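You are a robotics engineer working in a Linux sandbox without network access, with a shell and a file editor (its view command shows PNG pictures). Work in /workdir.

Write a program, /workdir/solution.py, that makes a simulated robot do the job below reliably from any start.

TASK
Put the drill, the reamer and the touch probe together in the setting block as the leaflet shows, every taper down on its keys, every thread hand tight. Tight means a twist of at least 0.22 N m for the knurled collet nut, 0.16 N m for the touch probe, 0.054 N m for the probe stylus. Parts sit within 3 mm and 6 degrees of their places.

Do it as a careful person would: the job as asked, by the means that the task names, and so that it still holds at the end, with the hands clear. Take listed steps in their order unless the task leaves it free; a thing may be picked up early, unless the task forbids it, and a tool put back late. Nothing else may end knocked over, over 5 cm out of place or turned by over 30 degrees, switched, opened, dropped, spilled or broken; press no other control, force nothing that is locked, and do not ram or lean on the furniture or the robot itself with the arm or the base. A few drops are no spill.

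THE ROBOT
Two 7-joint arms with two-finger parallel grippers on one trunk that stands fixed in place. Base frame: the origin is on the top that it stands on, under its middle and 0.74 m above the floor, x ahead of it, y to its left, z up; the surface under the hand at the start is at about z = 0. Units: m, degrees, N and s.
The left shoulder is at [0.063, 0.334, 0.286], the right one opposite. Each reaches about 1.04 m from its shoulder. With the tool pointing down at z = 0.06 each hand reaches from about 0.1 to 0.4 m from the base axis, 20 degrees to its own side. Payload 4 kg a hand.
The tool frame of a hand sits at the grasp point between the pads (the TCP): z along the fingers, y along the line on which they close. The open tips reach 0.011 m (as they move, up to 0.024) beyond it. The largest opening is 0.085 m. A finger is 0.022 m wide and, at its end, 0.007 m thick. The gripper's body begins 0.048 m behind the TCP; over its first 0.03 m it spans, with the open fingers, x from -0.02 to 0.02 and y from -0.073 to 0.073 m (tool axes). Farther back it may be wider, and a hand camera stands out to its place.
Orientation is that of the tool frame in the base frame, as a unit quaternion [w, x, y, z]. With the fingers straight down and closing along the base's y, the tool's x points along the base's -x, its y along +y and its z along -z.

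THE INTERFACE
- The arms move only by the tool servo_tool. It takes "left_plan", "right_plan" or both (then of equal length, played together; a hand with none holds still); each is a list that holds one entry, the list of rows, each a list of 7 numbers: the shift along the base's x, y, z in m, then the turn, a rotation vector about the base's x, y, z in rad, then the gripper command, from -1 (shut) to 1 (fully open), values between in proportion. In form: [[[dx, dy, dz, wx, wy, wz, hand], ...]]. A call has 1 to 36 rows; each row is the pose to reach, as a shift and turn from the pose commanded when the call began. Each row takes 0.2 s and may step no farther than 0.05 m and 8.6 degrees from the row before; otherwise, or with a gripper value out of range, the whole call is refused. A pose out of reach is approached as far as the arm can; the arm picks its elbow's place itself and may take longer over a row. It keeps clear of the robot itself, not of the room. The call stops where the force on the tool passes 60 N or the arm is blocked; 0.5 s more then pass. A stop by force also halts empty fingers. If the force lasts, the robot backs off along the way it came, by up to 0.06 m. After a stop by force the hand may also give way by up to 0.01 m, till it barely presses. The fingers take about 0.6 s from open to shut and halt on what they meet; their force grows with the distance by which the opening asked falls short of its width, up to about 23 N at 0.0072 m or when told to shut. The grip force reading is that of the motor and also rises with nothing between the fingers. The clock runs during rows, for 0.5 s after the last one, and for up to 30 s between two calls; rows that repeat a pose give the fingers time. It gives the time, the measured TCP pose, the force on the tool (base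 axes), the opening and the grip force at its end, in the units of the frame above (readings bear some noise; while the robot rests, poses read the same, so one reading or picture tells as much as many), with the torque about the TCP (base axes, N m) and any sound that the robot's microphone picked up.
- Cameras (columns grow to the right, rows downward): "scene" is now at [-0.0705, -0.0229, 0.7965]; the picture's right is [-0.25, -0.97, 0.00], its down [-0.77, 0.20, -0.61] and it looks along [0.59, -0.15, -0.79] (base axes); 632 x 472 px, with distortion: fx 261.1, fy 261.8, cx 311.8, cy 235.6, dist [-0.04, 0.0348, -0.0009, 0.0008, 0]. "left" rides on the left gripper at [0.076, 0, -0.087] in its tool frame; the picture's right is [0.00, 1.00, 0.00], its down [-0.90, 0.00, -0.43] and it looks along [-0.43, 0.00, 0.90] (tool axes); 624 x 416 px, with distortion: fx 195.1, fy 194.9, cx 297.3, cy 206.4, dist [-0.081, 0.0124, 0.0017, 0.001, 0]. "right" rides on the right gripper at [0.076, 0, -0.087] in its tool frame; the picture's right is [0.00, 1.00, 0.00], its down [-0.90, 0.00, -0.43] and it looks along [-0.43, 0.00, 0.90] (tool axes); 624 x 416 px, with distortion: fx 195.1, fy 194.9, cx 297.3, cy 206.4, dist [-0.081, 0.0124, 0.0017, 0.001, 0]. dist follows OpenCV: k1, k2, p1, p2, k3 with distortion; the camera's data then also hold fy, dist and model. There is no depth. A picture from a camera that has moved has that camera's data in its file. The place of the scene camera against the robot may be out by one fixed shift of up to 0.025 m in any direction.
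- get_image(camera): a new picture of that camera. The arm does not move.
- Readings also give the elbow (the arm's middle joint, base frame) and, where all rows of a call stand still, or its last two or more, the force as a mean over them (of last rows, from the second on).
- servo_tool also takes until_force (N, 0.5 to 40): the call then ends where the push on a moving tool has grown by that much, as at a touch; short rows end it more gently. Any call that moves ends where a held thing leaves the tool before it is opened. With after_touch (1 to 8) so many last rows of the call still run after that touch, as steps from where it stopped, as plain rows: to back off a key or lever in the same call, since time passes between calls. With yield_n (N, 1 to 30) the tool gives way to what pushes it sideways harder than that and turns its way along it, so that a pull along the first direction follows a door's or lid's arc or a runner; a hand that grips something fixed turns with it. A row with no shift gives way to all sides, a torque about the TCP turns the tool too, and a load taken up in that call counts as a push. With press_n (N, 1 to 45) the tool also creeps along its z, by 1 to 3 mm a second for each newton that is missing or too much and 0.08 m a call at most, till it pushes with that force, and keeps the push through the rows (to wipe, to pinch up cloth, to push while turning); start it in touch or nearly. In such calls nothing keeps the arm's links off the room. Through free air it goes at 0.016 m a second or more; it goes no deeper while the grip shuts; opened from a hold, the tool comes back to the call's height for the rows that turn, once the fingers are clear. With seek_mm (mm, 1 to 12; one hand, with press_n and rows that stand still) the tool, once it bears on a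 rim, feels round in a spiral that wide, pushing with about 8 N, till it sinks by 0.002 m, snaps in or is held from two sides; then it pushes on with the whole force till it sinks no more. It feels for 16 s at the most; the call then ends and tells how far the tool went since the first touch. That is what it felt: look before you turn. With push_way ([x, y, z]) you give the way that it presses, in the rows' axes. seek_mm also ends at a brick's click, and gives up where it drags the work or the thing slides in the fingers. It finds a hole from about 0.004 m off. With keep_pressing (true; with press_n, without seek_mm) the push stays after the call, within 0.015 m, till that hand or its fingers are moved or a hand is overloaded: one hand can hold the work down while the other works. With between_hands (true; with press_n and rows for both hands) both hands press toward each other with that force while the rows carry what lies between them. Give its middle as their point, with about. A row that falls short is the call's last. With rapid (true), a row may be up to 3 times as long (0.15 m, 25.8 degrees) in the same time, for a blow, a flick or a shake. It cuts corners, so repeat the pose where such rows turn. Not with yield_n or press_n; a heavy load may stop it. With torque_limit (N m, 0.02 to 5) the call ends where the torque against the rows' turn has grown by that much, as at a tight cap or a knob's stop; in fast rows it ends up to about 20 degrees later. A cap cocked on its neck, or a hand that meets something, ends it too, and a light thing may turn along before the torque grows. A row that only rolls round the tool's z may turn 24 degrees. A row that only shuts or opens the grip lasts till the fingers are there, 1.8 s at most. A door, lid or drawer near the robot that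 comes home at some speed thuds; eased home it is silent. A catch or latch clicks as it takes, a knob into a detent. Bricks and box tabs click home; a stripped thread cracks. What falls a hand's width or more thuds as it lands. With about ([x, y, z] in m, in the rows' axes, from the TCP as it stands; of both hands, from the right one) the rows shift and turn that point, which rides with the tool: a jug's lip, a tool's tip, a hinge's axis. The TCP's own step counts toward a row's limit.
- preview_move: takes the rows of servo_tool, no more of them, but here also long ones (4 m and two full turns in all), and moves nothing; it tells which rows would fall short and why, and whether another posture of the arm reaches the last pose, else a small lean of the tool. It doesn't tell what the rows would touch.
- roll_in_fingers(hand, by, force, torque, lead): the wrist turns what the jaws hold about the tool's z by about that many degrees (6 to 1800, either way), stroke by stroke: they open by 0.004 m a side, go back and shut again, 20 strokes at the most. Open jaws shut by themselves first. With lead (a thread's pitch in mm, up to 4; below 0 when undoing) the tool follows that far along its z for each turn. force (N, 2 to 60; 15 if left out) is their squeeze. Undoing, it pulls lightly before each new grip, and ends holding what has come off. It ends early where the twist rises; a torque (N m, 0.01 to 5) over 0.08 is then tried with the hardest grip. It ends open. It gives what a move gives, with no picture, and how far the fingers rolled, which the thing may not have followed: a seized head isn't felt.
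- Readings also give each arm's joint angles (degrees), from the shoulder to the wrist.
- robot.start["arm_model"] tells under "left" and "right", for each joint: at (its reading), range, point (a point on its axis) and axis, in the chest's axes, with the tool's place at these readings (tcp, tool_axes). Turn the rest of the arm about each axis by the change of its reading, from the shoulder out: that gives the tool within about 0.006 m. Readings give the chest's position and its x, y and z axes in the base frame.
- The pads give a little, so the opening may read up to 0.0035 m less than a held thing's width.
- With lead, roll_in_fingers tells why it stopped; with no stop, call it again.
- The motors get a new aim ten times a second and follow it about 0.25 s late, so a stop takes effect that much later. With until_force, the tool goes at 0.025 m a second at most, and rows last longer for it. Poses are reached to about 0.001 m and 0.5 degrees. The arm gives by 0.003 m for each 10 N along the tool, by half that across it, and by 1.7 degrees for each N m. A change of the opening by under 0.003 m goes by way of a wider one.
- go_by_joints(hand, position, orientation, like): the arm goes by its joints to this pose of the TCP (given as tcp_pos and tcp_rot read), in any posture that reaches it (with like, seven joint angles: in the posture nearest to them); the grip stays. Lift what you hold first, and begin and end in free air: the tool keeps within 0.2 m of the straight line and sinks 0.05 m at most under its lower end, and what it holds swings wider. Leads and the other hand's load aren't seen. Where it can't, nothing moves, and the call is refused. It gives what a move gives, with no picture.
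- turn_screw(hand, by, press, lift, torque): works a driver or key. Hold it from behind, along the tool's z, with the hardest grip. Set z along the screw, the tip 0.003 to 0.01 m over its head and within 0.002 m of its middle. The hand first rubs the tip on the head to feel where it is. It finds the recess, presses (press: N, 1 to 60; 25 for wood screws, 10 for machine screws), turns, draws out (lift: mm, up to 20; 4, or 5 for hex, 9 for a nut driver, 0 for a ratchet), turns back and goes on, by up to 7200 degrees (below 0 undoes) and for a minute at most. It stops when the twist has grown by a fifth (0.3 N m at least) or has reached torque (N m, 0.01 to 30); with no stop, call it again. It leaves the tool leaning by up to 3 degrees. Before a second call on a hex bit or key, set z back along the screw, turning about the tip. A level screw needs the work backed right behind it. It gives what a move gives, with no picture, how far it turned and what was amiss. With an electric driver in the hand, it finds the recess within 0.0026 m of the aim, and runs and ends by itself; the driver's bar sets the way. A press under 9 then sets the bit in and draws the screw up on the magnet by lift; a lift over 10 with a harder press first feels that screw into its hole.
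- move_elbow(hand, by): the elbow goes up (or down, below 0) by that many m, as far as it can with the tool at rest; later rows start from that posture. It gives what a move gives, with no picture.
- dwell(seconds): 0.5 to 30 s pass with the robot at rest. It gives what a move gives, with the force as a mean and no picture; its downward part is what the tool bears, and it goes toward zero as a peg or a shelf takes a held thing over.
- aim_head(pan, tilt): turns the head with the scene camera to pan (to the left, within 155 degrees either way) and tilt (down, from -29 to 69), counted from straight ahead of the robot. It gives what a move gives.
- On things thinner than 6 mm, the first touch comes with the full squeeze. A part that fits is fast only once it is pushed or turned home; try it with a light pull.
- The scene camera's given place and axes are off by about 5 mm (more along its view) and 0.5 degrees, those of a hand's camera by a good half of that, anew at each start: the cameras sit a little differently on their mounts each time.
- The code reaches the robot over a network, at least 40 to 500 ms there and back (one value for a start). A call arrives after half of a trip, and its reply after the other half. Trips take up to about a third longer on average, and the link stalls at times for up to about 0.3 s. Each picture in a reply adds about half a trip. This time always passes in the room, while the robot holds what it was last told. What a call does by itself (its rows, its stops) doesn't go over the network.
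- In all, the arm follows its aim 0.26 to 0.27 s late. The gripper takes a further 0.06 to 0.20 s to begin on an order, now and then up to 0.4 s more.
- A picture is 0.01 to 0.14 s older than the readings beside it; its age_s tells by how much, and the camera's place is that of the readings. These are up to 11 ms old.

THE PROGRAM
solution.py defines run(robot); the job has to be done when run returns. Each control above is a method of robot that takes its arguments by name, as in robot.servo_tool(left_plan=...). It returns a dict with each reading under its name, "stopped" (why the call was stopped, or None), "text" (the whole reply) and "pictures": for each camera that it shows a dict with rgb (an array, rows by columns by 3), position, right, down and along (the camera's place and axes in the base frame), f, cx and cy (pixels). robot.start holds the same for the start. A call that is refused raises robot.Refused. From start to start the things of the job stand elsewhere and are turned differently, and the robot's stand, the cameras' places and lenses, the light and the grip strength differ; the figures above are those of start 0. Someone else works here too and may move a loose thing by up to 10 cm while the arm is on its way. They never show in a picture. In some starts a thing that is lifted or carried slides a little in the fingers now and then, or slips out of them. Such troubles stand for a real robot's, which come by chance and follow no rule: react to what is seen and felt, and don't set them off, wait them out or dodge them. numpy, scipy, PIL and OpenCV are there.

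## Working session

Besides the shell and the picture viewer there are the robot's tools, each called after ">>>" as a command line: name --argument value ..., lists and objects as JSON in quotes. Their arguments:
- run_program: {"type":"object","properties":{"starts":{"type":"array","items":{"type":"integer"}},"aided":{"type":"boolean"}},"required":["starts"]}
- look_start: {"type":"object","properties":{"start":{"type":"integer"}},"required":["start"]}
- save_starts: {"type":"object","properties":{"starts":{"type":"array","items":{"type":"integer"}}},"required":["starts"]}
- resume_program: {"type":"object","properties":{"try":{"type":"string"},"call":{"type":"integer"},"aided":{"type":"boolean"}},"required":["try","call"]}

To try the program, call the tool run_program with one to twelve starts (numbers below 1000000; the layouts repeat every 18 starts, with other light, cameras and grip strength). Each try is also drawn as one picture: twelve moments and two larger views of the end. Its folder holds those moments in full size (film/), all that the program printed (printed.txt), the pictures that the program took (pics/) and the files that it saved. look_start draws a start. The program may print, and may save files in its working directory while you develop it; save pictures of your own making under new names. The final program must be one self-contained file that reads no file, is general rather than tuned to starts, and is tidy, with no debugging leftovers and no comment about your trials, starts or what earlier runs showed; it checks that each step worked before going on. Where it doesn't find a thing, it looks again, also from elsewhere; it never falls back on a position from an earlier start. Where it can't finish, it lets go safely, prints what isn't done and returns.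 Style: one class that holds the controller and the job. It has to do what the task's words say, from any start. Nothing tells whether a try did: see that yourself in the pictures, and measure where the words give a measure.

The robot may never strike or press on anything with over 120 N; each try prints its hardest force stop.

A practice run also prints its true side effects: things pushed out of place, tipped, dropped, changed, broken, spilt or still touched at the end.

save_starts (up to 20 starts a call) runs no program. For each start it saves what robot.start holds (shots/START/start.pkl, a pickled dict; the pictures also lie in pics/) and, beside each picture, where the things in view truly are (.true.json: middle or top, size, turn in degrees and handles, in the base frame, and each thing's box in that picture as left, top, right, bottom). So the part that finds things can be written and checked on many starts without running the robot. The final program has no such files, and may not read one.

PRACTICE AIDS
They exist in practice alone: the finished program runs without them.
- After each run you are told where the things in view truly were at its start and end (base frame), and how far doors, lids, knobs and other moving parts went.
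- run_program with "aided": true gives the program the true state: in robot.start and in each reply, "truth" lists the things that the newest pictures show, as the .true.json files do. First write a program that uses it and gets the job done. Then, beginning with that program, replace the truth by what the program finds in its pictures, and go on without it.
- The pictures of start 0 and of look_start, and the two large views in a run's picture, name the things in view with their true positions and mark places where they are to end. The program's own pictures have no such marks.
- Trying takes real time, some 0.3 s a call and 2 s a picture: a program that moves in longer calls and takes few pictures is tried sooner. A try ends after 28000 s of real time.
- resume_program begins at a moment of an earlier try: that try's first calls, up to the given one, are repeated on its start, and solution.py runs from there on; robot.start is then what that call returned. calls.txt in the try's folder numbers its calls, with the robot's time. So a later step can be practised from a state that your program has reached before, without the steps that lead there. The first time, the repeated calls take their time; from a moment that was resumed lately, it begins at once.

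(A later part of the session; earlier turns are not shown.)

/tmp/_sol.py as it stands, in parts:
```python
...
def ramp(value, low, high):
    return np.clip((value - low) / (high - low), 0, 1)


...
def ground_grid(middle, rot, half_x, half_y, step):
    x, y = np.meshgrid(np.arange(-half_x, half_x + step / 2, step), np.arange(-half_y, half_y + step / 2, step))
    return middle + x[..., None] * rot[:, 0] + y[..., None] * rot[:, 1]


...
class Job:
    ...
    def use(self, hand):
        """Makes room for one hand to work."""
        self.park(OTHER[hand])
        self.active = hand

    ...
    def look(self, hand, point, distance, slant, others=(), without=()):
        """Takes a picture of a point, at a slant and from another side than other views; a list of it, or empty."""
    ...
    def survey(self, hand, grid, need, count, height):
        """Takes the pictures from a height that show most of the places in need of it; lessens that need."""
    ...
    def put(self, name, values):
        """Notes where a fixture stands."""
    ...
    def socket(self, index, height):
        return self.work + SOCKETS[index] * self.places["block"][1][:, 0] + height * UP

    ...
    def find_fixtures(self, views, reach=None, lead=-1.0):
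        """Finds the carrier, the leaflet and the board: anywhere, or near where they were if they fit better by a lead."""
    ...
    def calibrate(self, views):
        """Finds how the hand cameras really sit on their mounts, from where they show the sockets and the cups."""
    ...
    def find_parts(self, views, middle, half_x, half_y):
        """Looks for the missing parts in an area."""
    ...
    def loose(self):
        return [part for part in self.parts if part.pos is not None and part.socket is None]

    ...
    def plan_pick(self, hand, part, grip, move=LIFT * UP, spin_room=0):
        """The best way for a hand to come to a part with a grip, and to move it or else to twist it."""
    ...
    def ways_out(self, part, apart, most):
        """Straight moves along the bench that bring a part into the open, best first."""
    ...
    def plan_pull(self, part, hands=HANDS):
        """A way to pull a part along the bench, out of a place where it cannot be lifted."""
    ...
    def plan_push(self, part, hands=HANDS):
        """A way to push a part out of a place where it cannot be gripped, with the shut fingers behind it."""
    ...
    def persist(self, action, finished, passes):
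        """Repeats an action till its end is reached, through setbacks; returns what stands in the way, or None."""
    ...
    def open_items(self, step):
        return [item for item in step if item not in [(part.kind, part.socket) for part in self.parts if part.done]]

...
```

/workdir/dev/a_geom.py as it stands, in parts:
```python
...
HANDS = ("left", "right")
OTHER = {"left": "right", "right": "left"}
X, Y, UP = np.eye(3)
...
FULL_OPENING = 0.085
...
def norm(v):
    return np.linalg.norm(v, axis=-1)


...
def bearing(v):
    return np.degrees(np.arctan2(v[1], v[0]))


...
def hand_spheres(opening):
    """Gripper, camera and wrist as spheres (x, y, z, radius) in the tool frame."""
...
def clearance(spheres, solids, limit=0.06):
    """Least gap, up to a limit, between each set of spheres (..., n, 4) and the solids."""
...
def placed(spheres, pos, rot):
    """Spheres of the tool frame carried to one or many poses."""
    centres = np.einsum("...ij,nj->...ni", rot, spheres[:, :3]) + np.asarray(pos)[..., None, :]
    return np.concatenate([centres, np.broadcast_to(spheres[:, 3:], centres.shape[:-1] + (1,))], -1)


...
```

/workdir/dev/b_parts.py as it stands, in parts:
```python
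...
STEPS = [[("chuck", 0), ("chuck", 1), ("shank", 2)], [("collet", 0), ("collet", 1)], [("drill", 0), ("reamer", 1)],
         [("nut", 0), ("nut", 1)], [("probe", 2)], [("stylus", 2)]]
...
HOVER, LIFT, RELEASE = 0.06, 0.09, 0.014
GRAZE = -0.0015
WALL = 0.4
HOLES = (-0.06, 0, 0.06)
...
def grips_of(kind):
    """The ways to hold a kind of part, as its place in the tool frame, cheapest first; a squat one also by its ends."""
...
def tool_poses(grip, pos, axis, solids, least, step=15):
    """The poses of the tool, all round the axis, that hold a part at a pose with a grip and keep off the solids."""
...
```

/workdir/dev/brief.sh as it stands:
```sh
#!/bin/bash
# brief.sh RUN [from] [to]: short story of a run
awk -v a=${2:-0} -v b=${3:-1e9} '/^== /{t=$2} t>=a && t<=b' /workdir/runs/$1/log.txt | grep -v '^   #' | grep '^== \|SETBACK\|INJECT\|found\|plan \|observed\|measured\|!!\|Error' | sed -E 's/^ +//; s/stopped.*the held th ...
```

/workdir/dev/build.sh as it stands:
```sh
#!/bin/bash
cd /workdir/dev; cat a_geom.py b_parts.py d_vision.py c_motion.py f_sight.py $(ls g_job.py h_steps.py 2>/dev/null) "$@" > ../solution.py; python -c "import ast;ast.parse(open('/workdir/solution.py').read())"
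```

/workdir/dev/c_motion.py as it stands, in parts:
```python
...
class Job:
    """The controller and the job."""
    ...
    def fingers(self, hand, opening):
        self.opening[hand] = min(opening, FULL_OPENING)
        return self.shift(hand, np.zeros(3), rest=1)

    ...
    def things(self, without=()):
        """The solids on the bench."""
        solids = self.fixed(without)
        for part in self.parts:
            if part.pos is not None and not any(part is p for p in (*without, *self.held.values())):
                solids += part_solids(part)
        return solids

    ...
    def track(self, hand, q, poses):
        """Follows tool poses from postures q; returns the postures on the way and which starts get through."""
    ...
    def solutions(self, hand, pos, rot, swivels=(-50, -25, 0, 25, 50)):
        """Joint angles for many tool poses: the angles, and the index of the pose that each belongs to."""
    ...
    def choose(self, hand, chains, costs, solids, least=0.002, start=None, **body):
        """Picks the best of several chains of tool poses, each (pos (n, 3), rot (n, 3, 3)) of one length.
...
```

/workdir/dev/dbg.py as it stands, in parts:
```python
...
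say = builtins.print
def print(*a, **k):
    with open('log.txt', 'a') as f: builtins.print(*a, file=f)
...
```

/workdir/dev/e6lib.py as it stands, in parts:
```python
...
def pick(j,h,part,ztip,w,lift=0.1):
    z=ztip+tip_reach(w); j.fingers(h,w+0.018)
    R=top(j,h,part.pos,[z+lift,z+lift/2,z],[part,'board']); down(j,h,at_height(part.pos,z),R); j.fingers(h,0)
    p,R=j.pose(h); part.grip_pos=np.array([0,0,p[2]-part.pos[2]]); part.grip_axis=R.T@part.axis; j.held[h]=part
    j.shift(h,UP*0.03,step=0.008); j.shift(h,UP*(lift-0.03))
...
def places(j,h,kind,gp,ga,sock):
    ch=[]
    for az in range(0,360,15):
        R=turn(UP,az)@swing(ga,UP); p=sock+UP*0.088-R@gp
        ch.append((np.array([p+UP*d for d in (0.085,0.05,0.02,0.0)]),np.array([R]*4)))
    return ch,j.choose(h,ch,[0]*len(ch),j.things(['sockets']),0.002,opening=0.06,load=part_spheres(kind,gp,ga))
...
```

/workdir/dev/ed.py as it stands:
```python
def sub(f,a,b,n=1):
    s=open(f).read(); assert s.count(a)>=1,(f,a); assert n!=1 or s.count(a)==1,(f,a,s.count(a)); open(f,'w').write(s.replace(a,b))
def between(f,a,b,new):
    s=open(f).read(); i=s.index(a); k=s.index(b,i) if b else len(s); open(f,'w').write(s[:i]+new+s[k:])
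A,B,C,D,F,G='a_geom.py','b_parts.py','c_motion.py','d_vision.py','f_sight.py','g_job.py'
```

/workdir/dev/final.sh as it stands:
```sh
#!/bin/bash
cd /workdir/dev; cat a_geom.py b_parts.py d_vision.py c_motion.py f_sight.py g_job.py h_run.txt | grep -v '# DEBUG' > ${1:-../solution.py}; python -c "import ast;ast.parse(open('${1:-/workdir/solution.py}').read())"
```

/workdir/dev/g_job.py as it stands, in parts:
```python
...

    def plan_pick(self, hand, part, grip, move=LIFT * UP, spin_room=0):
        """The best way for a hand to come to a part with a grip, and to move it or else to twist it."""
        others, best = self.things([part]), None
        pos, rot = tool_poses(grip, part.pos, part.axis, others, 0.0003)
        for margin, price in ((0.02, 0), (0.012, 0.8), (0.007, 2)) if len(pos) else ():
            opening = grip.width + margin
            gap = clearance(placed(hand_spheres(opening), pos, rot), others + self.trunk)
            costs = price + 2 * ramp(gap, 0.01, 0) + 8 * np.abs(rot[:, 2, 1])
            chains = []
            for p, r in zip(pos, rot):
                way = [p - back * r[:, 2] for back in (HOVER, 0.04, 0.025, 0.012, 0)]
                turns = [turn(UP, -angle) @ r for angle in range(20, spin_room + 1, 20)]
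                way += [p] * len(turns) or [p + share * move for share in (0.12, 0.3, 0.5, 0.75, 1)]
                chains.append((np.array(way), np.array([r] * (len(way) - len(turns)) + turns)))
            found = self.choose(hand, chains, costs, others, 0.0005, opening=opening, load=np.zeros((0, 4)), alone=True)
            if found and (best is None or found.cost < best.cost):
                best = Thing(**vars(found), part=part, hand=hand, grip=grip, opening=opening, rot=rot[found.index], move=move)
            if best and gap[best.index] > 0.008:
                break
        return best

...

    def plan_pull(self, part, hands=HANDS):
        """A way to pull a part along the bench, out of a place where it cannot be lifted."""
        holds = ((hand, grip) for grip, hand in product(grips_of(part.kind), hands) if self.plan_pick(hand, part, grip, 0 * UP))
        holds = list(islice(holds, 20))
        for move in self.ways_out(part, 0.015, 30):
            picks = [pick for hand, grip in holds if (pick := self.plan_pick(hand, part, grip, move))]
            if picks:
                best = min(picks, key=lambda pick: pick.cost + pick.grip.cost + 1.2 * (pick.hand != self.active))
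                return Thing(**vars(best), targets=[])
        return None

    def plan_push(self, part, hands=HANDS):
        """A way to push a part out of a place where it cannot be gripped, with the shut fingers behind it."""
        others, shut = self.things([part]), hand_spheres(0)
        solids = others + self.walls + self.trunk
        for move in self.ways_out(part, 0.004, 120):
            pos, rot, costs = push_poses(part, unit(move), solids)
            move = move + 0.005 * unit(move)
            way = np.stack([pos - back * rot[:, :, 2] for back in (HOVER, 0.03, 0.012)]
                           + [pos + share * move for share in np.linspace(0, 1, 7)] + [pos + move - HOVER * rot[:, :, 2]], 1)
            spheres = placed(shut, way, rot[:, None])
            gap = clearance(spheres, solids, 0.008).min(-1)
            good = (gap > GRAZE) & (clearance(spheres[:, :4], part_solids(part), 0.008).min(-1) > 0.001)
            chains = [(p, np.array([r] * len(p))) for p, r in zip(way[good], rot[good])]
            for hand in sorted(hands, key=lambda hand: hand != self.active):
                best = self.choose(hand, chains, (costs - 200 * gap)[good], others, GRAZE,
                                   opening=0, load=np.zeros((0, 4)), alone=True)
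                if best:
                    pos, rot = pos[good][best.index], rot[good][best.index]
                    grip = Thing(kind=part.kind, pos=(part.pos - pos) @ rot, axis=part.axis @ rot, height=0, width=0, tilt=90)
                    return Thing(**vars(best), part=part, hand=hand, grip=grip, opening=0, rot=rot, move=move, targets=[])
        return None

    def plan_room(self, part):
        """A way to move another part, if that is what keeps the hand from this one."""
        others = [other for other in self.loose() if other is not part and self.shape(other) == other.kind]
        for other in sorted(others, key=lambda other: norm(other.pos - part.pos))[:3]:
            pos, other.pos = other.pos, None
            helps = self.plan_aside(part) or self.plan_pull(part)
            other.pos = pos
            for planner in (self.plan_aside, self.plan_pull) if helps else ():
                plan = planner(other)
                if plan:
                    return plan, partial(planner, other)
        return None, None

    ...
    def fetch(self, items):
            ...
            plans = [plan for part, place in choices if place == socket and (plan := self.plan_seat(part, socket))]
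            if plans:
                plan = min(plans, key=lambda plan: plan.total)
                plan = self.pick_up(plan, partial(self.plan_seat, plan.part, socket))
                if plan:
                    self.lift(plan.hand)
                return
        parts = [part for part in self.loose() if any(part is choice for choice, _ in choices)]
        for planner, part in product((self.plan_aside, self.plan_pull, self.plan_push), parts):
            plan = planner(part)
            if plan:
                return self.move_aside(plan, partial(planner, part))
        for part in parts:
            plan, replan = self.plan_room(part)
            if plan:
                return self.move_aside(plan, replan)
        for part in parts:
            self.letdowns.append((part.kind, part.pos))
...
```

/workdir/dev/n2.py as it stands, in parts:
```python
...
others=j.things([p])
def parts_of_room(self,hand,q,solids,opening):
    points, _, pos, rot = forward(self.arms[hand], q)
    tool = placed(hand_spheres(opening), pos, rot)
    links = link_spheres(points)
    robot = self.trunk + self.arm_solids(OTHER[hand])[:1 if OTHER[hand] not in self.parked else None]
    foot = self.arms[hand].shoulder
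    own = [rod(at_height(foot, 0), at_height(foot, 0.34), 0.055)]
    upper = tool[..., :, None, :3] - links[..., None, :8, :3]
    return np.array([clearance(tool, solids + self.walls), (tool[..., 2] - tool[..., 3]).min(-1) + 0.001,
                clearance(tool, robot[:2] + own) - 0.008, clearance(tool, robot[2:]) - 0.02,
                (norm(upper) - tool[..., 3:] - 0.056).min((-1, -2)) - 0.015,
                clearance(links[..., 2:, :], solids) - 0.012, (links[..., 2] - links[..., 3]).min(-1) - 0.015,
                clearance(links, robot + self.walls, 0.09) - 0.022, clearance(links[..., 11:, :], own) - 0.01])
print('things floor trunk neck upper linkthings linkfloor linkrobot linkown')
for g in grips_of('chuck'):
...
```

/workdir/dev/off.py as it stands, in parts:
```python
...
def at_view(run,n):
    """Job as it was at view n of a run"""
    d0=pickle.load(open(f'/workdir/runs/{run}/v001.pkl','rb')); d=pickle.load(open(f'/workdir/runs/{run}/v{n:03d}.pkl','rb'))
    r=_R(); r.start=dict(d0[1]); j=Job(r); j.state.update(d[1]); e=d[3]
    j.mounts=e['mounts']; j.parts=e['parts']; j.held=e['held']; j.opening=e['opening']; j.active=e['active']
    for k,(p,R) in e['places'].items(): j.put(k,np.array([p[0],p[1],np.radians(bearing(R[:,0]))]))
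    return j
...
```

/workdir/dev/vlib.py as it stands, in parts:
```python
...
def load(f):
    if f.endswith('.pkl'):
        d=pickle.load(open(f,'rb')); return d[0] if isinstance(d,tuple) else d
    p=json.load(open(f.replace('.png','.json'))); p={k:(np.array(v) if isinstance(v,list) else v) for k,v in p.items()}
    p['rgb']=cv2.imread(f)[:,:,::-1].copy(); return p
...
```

>>> resume_program --try "031_start211" --call 224 --aided true

```text
start 211: the program ran to its end; ended at 792 s after 40 calls; force stops 0; side effects: none; picture: runs/032_start211/film.png
truly, at the start (base frame, m): collet chuck middle [0.131, -0.061, 0.023], turned -72.0 degrees; collet middle [0.285, -0.247, 0.017], turned -40.0 degrees; collet chuck middle [0.24, -0.002, 0.023], turned 120.0 degrees; collet middle [0.422, -0.192, 0.017], turned -93.0 degrees; twist drill middle [0.524, -0.409, 0.049], turned -43.0 degrees; reamer middle [0.484, -0.453, 0.042], turned -43.0 degrees; probe shank middle [0.255, -0.07, 0.023], turned -142.0 degrees; knurled collet nut middle [0.302, -0.362, 0.014], turned -162.0 degrees; knurled collet nut middle [0.531, -0.29, 0.014], turned 49.0 degrees; touch probe middle [0.412, -0.102, 0.021], turned -159.0 degrees; probe stylus middle [0.443, -0.497, 0.043], turned -43.0 degrees; tool board middle [0.484, -0.453, 0.011], turned -43.0 degrees; leaflet middle [0.719, -0.228, 0.133], turned -46.0 degrees; taper carrier middle [0.204, 0.066, 0.037], turned -51.0 degrees
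truly, at the end (base frame, m): collet chuck middle [0.102, -0.027, 0.023], turned 103.0 degrees; collet middle [0.285, -0.247, 0.017], turned -40.0 degrees; collet chuck middle [0.272, -0.152, 0.073], turned -45.0 degrees; collet middle [0.422, -0.192, 0.017], turned -93.0 degrees; probe shank middle [0.413, -0.293, 0.068], turned -43.0 degrees; knurled collet nut middle [0.302, -0.362, 0.014], turned -162.0 degrees; knurled collet nut middle [0.531, -0.29, 0.014], turned 49.0 degrees; touch probe middle [0.412, -0.102, 0.021], turned -159.0 degrees; leaflet middle [0.719, -0.228, 0.133], turned -46.0 degrees; tool board middle [0.484, -0.453, 0.011], turned -43.0 degrees; taper carrier middle [0.203, 0.067, 0.037], turned -52.0 degrees
Traceback (most recent call last):
  File "solution.py", line 2143, in run
    for p,s in ((c,0),(sh,2)): p.socket=s; p.pos=j.socket(s,0.078); p.axis=UP; p.done=True
                                                 ~~~~~~~~^^^^^^^^^
  File "solution.py", line 1248, in socket
    return self.work + SOCKETS[index] * self.places["block"][1][:, 0] + height * UP
                                        ~~~~~~~~~~~^^^^^^^^^
KeyError: 'block'
```

```bash
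cd /workdir/dev; grep -v '^   #' ../runs/032_start211/log.txt | head -30; cat > e22.py <<'E'

def run(robot):
    d0=pickle.load(open('/workdir/runs/027_start139/v001.pkl','rb')); e=pickle.load(open('/workdir/runs/027_start139/v022.pkl','rb'))[3]
    class R:
        def __getattr__(s,k): return getattr(robot,k)
    r=R(); r.start={**d0[1],**dict(robot.start),'arm_model':d0[1]['arm_model']}; j=Job(r)
    t=time.process_time()
    try:
        j.fingers('right',FULL_OPENING)
        for k,(p,Q) in e['places'].items(): j.put(k,np.array([p[0],p[1],np.radians(bearing(Q[:,0]))]))
        cs=[p for p in j.parts if p.kind=='chuck']; sh=next(p for p in j.parts if p.kind=='shank')
        for p,s in ((cs[0],0),(sh,2)): p.socket=s; p.pos=j.socket(s,0.078); p.axis=UP; p.done=True
        pos,rot=j.places['block']; grid=ground_grid(pos,rot,0.55,0.34,0.05).reshape(-1,3); need=1+2*ramp(norm(grid-pos),0.3,0.1); views=[]
        for hand in ('left','right'):
            j.use(hand); views+=j.survey(hand,grid,need,4,0.29)
            close=j.look(hand,j.places['carrier'][0]+0.07*UP,0.19,15,[],['carrier']); views+=close+j.look(hand,j.places['carrier'][0]+0.07*UP,0.19,15,close,['carrier'])
            views+=j.look(hand,j.socket(1,0.08),0.19,15,[],['block'])
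        j.calibrate(views); j.find_fixtures(views,0.036); j.find_parts(views,j.work,0.55,0.33)
        for p in (cs[0],sh): p.pos=j.socket(p.socket,0.078)
        step=STEPS[0]
        say(j.persist(partial(j.advance,step),lambda: not j.open_items(step),10),round(time.process_time()-t))
    except Exception: say(traceback.format_exc()[-700:])
E
./build.sh dbg.py e22.py
```

```text
== 731.8 0
   view 1 scene
   view 2 left
   view 3 right
block 0.33774032760860606
   view 4 scene
block 0.33774032760860606
   view 5 scene
block 0.33774032760860606
   view 6 scene
block 0.33774032760860606
   view 7 scene
block 0.33774032760860606
   view 8 scene
block 0.33774032760860606
SETBACK the setting block was not found 
== 749.8 0
   view 9 scene
   view 10 left
   view 11 right
block 0.336221735707438
   view 12 scene
block 0.336221735707438
   view 13 scene
block 0.336221735707438
   view 14 scene
block 0.336221735707438
   view 15 scene
block 0.336221735707438
   view 16 scene
```

>>> resume_program --try "031_start211" --call 224 --aided true

```text
start 211: the program ran to its end; ended at 1013 s after 65 calls; force stops 0; side effects: none; picture: runs/033_start211/film.png
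truly, at the start (base frame, m): collet chuck middle [0.131, -0.061, 0.023], turned -72.0 degrees; collet middle [0.285, -0.247, 0.017], turned -40.0 degrees; collet chuck middle [0.24, -0.002, 0.023], turned 120.0 degrees; collet middle [0.422, -0.192, 0.017], turned -93.0 degrees; twist drill middle [0.524, -0.409, 0.049], turned -43.0 degrees; reamer middle [0.484, -0.453, 0.042], turned -43.0 degrees; probe shank middle [0.255, -0.07, 0.023], turned -142.0 degrees; knurled collet nut middle [0.302, -0.362, 0.014], turned -162.0 degrees; knurled collet nut middle [0.531, -0.29, 0.014], turned 49.0 degrees; touch probe middle [0.412, -0.102, 0.021], turned -159.0 degrees; probe stylus middle [0.443, -0.497, 0.043], turned -43.0 degrees; tool board middle [0.484, -0.453, 0.011], turned -43.0 degrees; leaflet middle [0.719, -0.228, 0.133], turned -46.0 degrees; taper carrier middle [0.204, 0.066, 0.037], turned -51.0 degrees
truly, at the end (base frame, m): collet chuck middle [0.102, -0.027, 0.023], turned 103.0 degrees; collet middle [0.285, -0.247, 0.017], turned -40.0 degrees; collet chuck middle [0.272, -0.152, 0.073], turned -45.0 degrees; twist drill middle [0.524, -0.409, 0.049], turned -43.0 degrees; reamer middle [0.484, -0.453, 0.042], turned -43.0 degrees; probe shank middle [0.413, -0.293, 0.068], turned -43.0 degrees; knurled collet nut middle [0.531, -0.29, 0.014], turned 49.0 degrees; touch probe middle [0.412, -0.102, 0.021], turned -159.0 degrees; probe stylus middle [0.443, -0.497, 0.043], turned -43.0 degrees; taper carrier middle [0.203, 0.067, 0.037], turned -52.0 degrees
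no way was found in time 953
```

```bash
cd /workdir/dev; ./final.sh; grep -v '^   #' ../runs/033_start211/log.txt | cut -c1-200 | tail -60
```

```text
   view 3 left
   view 4 left
   view 5 left
   view 6 left
   view 7 left
   view 8 right
   view 9 right
   view 10 right
   view 11 right
   view 12 right
   view 13 right
   view 14 right
calibration 25 1.2673159148297353 [ 0.1426  4.7918  4.2331  3.5133  0.6896 -5.1741 -1.3741  1.0531 -2.4304  5.8907 -4.0769 -6.152 ]
calibration 23 0.18570623558723864 [ 0.8007  5.3089  4.0014  2.2186  3.7664 -3.0154 -1.4606  1.5673 -2.6259  4.463  -4.437  -4.2217]
carrier [ 0.203   0.0677 -0.9095] 0.7388077882825036
leaflet [ 0.7186 -0.2279 -0.8059] 0.7103360497043903
board [ 0.4845 -0.4521 -0.7428] 0.5826850653245139
   hole drill 0.46 [ 0.5246 -0.4072  0.004 ]
   hole reamer 0.28 [ 0.4844 -0.4518  0.004 ]
   hole reamer 0.24 [ 0.5247 -0.4075  0.004 ]
   hole stylus 0.19 [ 0.4444 -0.4961  0.016 ]
   hole stylus 0.12 [ 0.486  -0.4523  0.016 ]
   hole drill 0.12 [ 0.4846 -0.4519  0.004 ]
   hole stylus 0.07 [ 0.5262 -0.4083  0.016 ]
   hole reamer 0.06 [ 0.443  -0.4981  0.004 ]
   hole drill -0.06 [ 0.4431 -0.4986  0.004 ]
   found chuck 0.24 err [1.3, 1.5, 0.7] tilt 92/90
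   found nut 0.55 err [0.5, 0.8, -0.5] tilt 0/0
   found nut 0.53 err [0.4, 0.8, -0.5] tilt 0/0
   found probe 0.4 err [0.6, 1.4, 0.0] tilt 0/0
   found collet 0.31 err [0.0, 0.9, 0.0] tilt 0/0
   found collet 0.25 err [0.5, 0.2, 0.0] tilt 0/0
== 813.0 2
   view 15 left
   view 16 left
   observed chuck 0.27 err [1.7, 1.3, -0.0] tilt 90/90
== 876.8 2
   view 17 left
   view 18 left
   observed chuck 0.21 err [1.6, 1.5, 0.0] tilt 90/90
SETBACK the chuck cannot be gripped where it is 
== 913.5 2
   view 19 left
   view 20 left
   observed chuck 0.16 err [1.5, 1.6, -0.0] tilt 90/90
SETBACK the chuck cannot be gripped where it is 
== 950.9 2
   view 21 left
   view 22 left
   observed chuck 0.12 err [1.6, 1.5, 0.0] tilt 90/90
SETBACK the chuck cannot be gripped where it is 
== 987.9 2
   view 23 left
   view 24 left
   view 25 left
   view 26 left
carrier [ 0.2042  0.0685 -0.9072] 0.799624985791902
leaflet [ 0.5738 -0.2173 -1.1046] 0.07480378131108822
board [ 0.54   -0.4989 -0.4102] 0.0
SETBACK no way was found in time 
```

```bash
cd /workdir/dev; cat > n9.py <<'E'
from off import *
src=open('n2.py').read(); exec(src[src.index('def parts_of_room'):src.index("print('things floor")].replace('0.008','0.005'))
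j=at_view('033_start211',17); j.parked={OTHER[j.active]}
p=next(p for p in j.loose() if p.kind=='chuck'); print(p.pos,p.axis,j.active)
others=j.things([p])
print('things floor trunk neck upper linkthings linkfloor linkrobot linkown')
for g in grips_of('chuck'):
    pos,rot=tool_poses(g,p.pos,p.axis,others,0.0003,5)
    if not len(pos): continue
    sp=placed(hand_spheres(g.width+0.007),pos,rot)
    ok=np.minimum(clearance(sp,others),clearance(sp,j.trunk[:2])-0.001)>-0.001
    if not ok.any(): continue
    pos,rot=pos[ok],rot[ok]
    for hand in HANDS:
        q,idx=j.solutions(hand,pos,rot)
        if not len(q): continue
        way,good=j.track(hand,q,[(pos[idx]-b*rot[idx][:,:,2],rot[idx]) for b in (0,0.012,0.025,0.04,0.06)])
        if not good.any(): continue
        R=parts_of_room(j,hand,way[good],others,g.width+0.007).min(-1); k=np.argmax(R.min(0))
        if R[:,k].min()>-0.003: print(g.hold,g.height,g.tilt,round(g.cost,1),hand,len(q),(R[:,k]*1000).round(1),rot[idx][good][k][:,2].round(2))
E
timeout 250 python n9.py
```

```text
[ 0.0989 -0.0268  0.023 ] [-0.9752 -0.2211  0.0082] left
things floor trunk neck upper linkthings linkfloor linkrobot linkown
0 0.012 110 1.8 left 21 [ -1.5   3.7   0.4  36.8 202.8  48.  178.8  60.1  50. ] [-0.38  0.08 -0.92]
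0 0.012 110 1.8 right 19 [ -1.5   3.7   0.4  36.8 136.5  48.  178.8  63.1  50. ] [-0.38  0.08 -0.92]
0 0.012 110 1.8 left 21 [ -1.5   3.7   0.4  40.  202.8  48.  178.8  60.   50. ] [-0.38  0.08 -0.92]
0 0.012 110 1.8 right 21 [ -1.5   3.7   0.4  40.  148.2  48.  178.8  63.1  50. ] [-0.38  0.08 -0.92]
0 0.012 110 3.2 left 46 [ -0.9  12.   -1.1  15.5 181.2  48.  186.9  24.   50. ] [-0.32 -0.16 -0.93]
0 0.012 110 3.2 right 41 [ -0.9  12.   -1.1  15.5 180.4  48.  186.9  68.   50. ] [-0.32 -0.16 -0.93]
0 0.012 110 3.2 left 52 [ -0.9  12.   -1.1  40.  181.2  48.  186.9  24.   50. ] [-0.32 -0.16 -0.93]
0 0.012 110 3.2 right 47 [ -0.9  12.   -1.1  40.  180.4  48.  186.9  68.   50. ] [-0.32 -0.16 -0.93]
0 0.012 110 4.2 left 38 [ 10.2   2.9  -2.9  40.  221.3  48.  160.9  58.9  50. ] [-0.44  0.38 -0.81]
0 0.012 110 4.2 right 36 [  1.8   7.8  -1.3   1.9 200.9  48.  177.8  68.   50. ] [-0.27 -0.39 -0.88]
0 0.012 110 4.2 left 41 [  1.7  10.4  -2.7  39.1 134.6  48.  183.9  52.2  50. ] [-0.29 -0.31 -0.9 ]
0 0.012 110 4.2 right 42 [  1.8   7.8  -1.3  36.8 200.9  48.  177.9  68.   50. ] [-0.27 -0.39 -0.88]
1 0.012 110 5.0 left 37 [ 18.3   1.   -1.   40.  209.6  35.  140.3  68.   50. ] [-0.47  0.51 -0.72]
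1 0.012 110 5.0 right 46 [  2.7   3.3   0.    1.9 200.7  48.  152.7  35.9  50. ] [-0.22 -0.6  -0.77]
1 0.012 110 5.0 left 38 [  2.3   1.   -1.   40.  211.7  35.  140.3  68.   50. ] [-0.47  0.51 -0.72]
1 0.012 110 5.0 right 34 [  3.2   8.1  -1.2  34.6 208.7  48.  173.1  23.2  50. ] [-0.25 -0.46 -0.85]
2 -0.014 90 5.4 left 20 [ -0.1   2.4  16.2  33.5 204.3  48.  147.8   0.6  50. ] [-0.15  0.63 -0.77]
2 -0.014 90 5.4 left 20 [ -0.1   2.4  16.2  33.7 175.4  48.  147.7   0.5  50. ] [-0.15  0.63 -0.77]
2 -0.014 90 6.4 left 33 [  0.2   6.   15.3  40.  202.6  48.  162.8  10.6  50. ] [-0.13  0.56 -0.82]
2 -0.014 90 6.4 left 33 [  0.2   6.   15.3  40.  212.7  48.  162.9  10.5  50. ] [-0.13  0.56 -0.82]
2 -0.014 90 7.2 left 33 [  0.8   7.8  15.6  40.  212.2  48.  164.7  10.1  50. ] [-0.13  0.56 -0.82]
2 -0.014 90 7.2 left 33 [  0.8   7.8  15.6  40.  212.7  48.  164.6   9.9  50. ] [-0.13  0.56 -0.82]
```

```bash
cd /workdir/dev; cat > e23.py <<'E'
from ed import *
sub(G,"def plan_pick(self, hand, part, grip, move=LIFT * UP, spin_room=0):","def plan_pick(self, hand, part, grip, move=LIFT * UP, least=CLEAR, spin_room=0):")
sub(G,"tool_poses(grip, part.pos, part.axis, others, 0.0003)","tool_poses(grip, part.pos, part.axis, others, 0.0003)")
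sub(G,"self.choose(hand, chains, costs, others, 0.0005, opening","self.choose(hand, chains, costs, others, least, opening")
sub(G,"costs = price + 2 * ramp(gap, 0.01, 0) + 8 * np.abs(rot[:, 2, 1])","costs = price + 2 * ramp(gap, 0.01, 0) + 3 * ramp(gap, CLEAR, GRAZE) + 8 * np.abs(rot[:, 2, 1])")
sub(B,"GRAZE = -0.0015\n","CLEAR, GRAZE = 0.0005, -0.0015\n")
between(G,"    def plan_pull(","    def plan_push(",'''    def plan_pull(self, part, hands=HANDS, least=CLEAR):
        """A way to pull a part along the bench, out of a place where it cannot be lifted."""
        holds = product(grips_of(part.kind), hands)
        holds = list(islice(((grip, hand) for grip, hand in holds if self.plan_pick(hand, part, grip, 0 * UP, least)), 20))
        for move in self.ways_out(part, 0.015, 30):
            picks = [pick for grip, hand in holds if (pick := self.plan_pick(hand, part, grip, move, least))]
            if picks:
                best = min(picks, key=lambda pick: pick.cost + pick.grip.cost + 1.2 * (pick.hand != self.active))
                return Thing(**vars(best), targets=[])
        return None

''')
sub(G,"""        for planner, part in product((self.plan_aside, self.plan_pull, self.plan_push), parts):
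""","""        planners = (self.plan_aside, self.plan_pull, partial(self.plan_pull, least=GRAZE), self.plan_push)
        for planner, part in product(planners, parts):
""")
sub(G,"""        for other in sorted(others, key=lambda other: norm(other.pos - part.pos))[:3]:
""","""        others = [other for other in others if norm(other.pos - part.pos) < 0.25]
        for other in sorted(others, key=lambda other: norm(other.pos - part.pos))[:3]:
""")
E
python e23.py; cat > n10.py <<'E'
from off import *
import sys
for n in map(int,sys.argv[1:]):
    j=at_view('033_start211',n); j.parked={OTHER[j.active]}
    p=next(p for p in j.loose() if p.kind=='chuck')
    for name,f in (('pull',lambda:j.plan_pull(p)),('graze',lambda:j.plan_pull(p,least=GRAZE))):
        t=time.process_time(); pl=f(); print(n,name,pl and (pl.hand,pl.grip.tilt,pl.grip.height,pl.grip.hold,round(pl.opening,3),pl.move.round(3),round(pl.cost,1)),round(time.process_time()-t),flush=True)
E
(timeout 200 python n10.py 15 17 & sleep 1; timeout 200 python n10.py 19 21; wait)
```

```text
15 pull ('left', 90, -0.014, 2, 0.037, array([ 0.022, -0.067,  0.   ]), np.float64(8.1)) 32
19 pull None 32
15 graze ('left', 110, 0.012, 0, 0.058, array([-0. , -0.1,  0. ]), np.float64(2.6)) 33
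19 graze ('left', 110, 0.012, 0, 0.066, array([-0. , -0.1,  0. ]), np.float64(4.8)) 35
17 pull None 27
21 pull None 25
21 graze ('left', 110, 0.012, 0, 0.066, array([ 0.01 , -0.099,  0.   ]), np.float64(1.8)) 33
17 graze ('left', 110, 0.012, 0, 0.066, array([ 0.021, -0.098,  0.   ]), np.float64(4.5)) 34
```

```bash
cd /workdir/dev; sed -i 's/j.open_items(step),10)/j.open_items(step),5)/; s/^def run(robot):/THOUGHT=450\ndef run(robot):/' e22.py; ./build.sh dbg.py e22.py
```

```text
(no output)
```

>>> resume_program --try "031_start211" --call 224 --aided true

```text
start 211: the program ran to its end; ended at 1096 s after 96 calls; force stops 0; side effects: none; picture: runs/034_start211/film.png
truly, at the start (base frame, m): collet chuck middle [0.131, -0.061, 0.023], turned -72.0 degrees; collet middle [0.285, -0.247, 0.017], turned -40.0 degrees; collet chuck middle [0.24, -0.002, 0.023], turned 120.0 degrees; collet middle [0.422, -0.192, 0.017], turned -93.0 degrees; twist drill middle [0.524, -0.409, 0.049], turned -43.0 degrees; reamer middle [0.484, -0.453, 0.042], turned -43.0 degrees; probe shank middle [0.255, -0.07, 0.023], turned -142.0 degrees; knurled collet nut middle [0.302, -0.362, 0.014], turned -162.0 degrees; knurled collet nut middle [0.531, -0.29, 0.014], turned 49.0 degrees; touch probe middle [0.412, -0.102, 0.021], turned -159.0 degrees; probe stylus middle [0.443, -0.497, 0.043], turned -43.0 degrees; tool board middle [0.484, -0.453, 0.011], turned -43.0 degrees; leaflet middle [0.719, -0.228, 0.133], turned -46.0 degrees; taper carrier middle [0.204, 0.066, 0.037], turned -51.0 degrees
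truly, at the end (base frame, m): collet chuck middle [0.343, -0.222, 0.079], turned 86.0 degrees; collet middle [0.285, -0.247, 0.017], turned -40.0 degrees; collet chuck middle [0.272, -0.152, 0.073], turned -45.0 degrees; collet middle [0.422, -0.192, 0.017], turned -93.0 degrees; twist drill middle [0.524, -0.409, 0.049], turned -43.0 degrees; reamer middle [0.484, -0.453, 0.042], turned -43.0 degrees; probe shank middle [0.413, -0.293, 0.068], turned -43.0 degrees; knurled collet nut middle [0.302, -0.362, 0.014], turned -162.0 degrees; knurled collet nut middle [0.531, -0.29, 0.014], turned 49.0 degrees; touch probe middle [0.412, -0.102, 0.021], turned -159.0 degrees; probe stylus middle [0.443, -0.497, 0.043], turned -43.0 degrees; taper carrier middle [0.204, 0.068, 0.037], turned -52.0 degrees; tool board middle [0.484, -0.453, 0.011], turned -43.0 degrees; leaflet middle [0.719, -0.228, 0.133], turned -46.0 degrees
it does not come right 372
```

```bash
cd /workdir/dev; ./final.sh; ./brief.sh 034_start211; grep -A400 'plan chuck' ../runs/034_start211/log.txt | grep '^   #' | head -22 | cut -c1-170; python /tmp/unused.py; awk '{ if (length($0)>m) m=length($0) } END {print m}' ../solution.py; grep -n "DEBUG\|print(" ../solution.py
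```

```text
found chuck 0.23 err [1,1,0] 92/90;found nut 0.55 err [0,0,-0] 0/0;found nut 0.5 err [0,0,-0] 0/0;found probe 0.39 err [0,1,0] 0/0;found collet 0.31 err [0,1,0] 0/0;found collet 0.24 err [0,0,0] 0/0;@814;obs chuck 0.26 err [1,1,-0] 90/90;@879;obs chuck 0.27 err [1,1,0] 90/90;plan chuck left 110 0.012 1.8 0.066 1.9 pull;! the hand met something on its way to the chuck ;@949;obs chuck 0.26 err [1,1,0] 90/90;plan chuck left 110 0.012 1.8 0.066 1.7 pull;@1038;obs chuck 0.27 err [1,0,-0] 90/90;plan chuck left 55 0.012 0.0 0.066 0.4 seat;@1069;
   #48 t939.2 l 2r [0.0,0.0,0.0] 0d  -> [138.1,23.6,118.1] F[-0.8,-1.1,1.2] Mz0.02 o66.9 
   #49 t942.7 l 13r [-28.0,-47.7,59.9] 78d  -> [109.3,-25.4,176.9] F[-0.8,0.0,-0.8] Mz0.0 o66.9 
   #50 t944.6 l 5r [0.8,1.3,-88.9] 0d  -> [111.9,-22.2,88.8] F[0.0,0.0,0.8] Mz0.0 o66.9 
   #52 t948.2 l 2r [-17.7,-5.5,-45.9] 0d {'until_force': 8} -> [94.4,-26.8,42.9] F[-0.6,-0.6,0.9] Mz0.01 o66.9 
   #53 t949.7 l 2r [-2.5,-1.5,-6.6] 0d {'until_force': 8} -> [91.9,-29.2,35.9] F[-1.0,1.1,0.2] Mz0.07 o66.9 {'stopped': "stopped in row 2 (left hand): the force on the to
   #54 t952.8 l 5r [16.9,4.1,46.9] 0d {'until_force': 15} -> [109.7,-23.8,84.8] F[-0.1,1.1,-0.4] Mz-0.03 o66.9 
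   #55 t985.2 l 8r [41.8,-36.2,33.0] 33d  -> [150.2,-60.6,117.0] F[-0.9,0.2,-0.4] Mz-0.02 o66.9 
   #57 t993.4 l go_by_joints  -> [119.9,-34.6,133.7] F[-0.7,0.3,0.4] Mz0.0 o66.9 
   #59 t1015.8 l 2r [0.0,0.0,0.0] 0d  -> [120.2,-34.6,133.4] F[-0.2,0.3,0.5] Mz-0.01 o66.9 
   #60 t1018.4 l 9r [-10.4,11.1,-45.4] 46d  -> [110.0,-22.9,89.0] F[1.0,0.2,0.4] Mz-0.01 o66.9 
   #62 t1022.0 l 2r [-16.2,-4.4,-46.0] 0d {'until_force': 8} -> [93.5,-28.7,40.9] F[-0.3,-0.5,0.1] Mz0.03 o66.9 
   #63 t1023.3 l 2r [-2.0,0.9,-4.5] 0d {'until_force': 8} -> [91.0,-27.0,36.7] F[0.2,-0.5,0.3] Mz0.0 o66.9 
   #64 t1024.5 l 2r [-1.2,-1.2,-5.0] 0d {'until_force': 8} -> [89.9,-28.1,32.4] F[-0.2,-0.2,0.2] Mz0.01 o66.9 
   #65 t1026.8 l 2r [0.0,0.0,0.0] 0d  -> [90.8,-28.8,32.6] F[2.4,-0.9,0.4] Mz0.0 o45.7 
   #67 t1028.3 l 1r [0.0,0.0,2.0] 0d  -> [90.8,-28.8,32.7] F[0.9,-0.6,-6.4] Mz-0.04 o45.7 
   #68 t1034.2 l 25r [10.5,-99.5,0.0] 0d {'until_force': 10} -> [101.6,-127.6,32.7] F[-0.4,-0.4,-3.0] Mz0.0 o45.7 
   #69 t1035.3 l 1r [-0.0,-0.0,-2.0] 0d  -> [101.3,-128.1,32.7] F[0.8,2.5,2.8] Mz0.02 o45.7 
   #70 t1036.7 l 2r [0.0,0.0,0.0] 0d  -> [101.3,-128.3,31.5] F[-0.4,-0.5,-0.8] Mz-0.05 o60.5 
   #71 t1038.5 l 4r [19.6,5.0,56.5] 0d  -> [119.7,-122.4,89.9] F[-0.1,-0.2,-0.7] Mz0.0 o60.5 
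   #72 t1041.9 l 9r [-29.8,51.2,28.2] 49d  -> [89.7,-71.2,117.2] F[-0.7,-0.3,-0.4] Mz0.01 o60.5 
   #74 t1048.7 l 26r [34.7,-53.8,107.2] 154d  -> [125.9,-126.2,225.3] F[0.3,-0.8,0.1] Mz0.0 o60.5 
   #75 t1050.6 l 5r [-1.5,1.2,-90.9] 0d  -> [122.6,-124.8,133.0] F[0.4,0.0,-0.3] Mz0.01 o60.5 
unused top ['run']
undefined set()
attrs never read []
max line 130 lines 2070 []
['            print(f"Not done ({trouble}): {\', \'.join(left)}.")', '            print("All parts are seated and the threads are tight.")', '            print(f"The hands are not clear ({stuck}).")']
130
2062:            print(f"Not done ({trouble}): {', '.join(left)}.")
2064:            print("All parts are seated and the threads are tight.")
2066:            print(f"The hands are not clear ({stuck}).")
```

```bash
cd /workdir/dev; mkdir -p bak4; cp a_geom.py b_parts.py c_motion.py d_vision.py f_sight.py g_job.py ../solution.py bak4/; md5sum ../solution.py; tail -4 ../solution.py
```

```text
4298cc5b7cf95cc0edd854d970740abb  ../solution.py


def run(robot):
    Job(robot).work_through()
```

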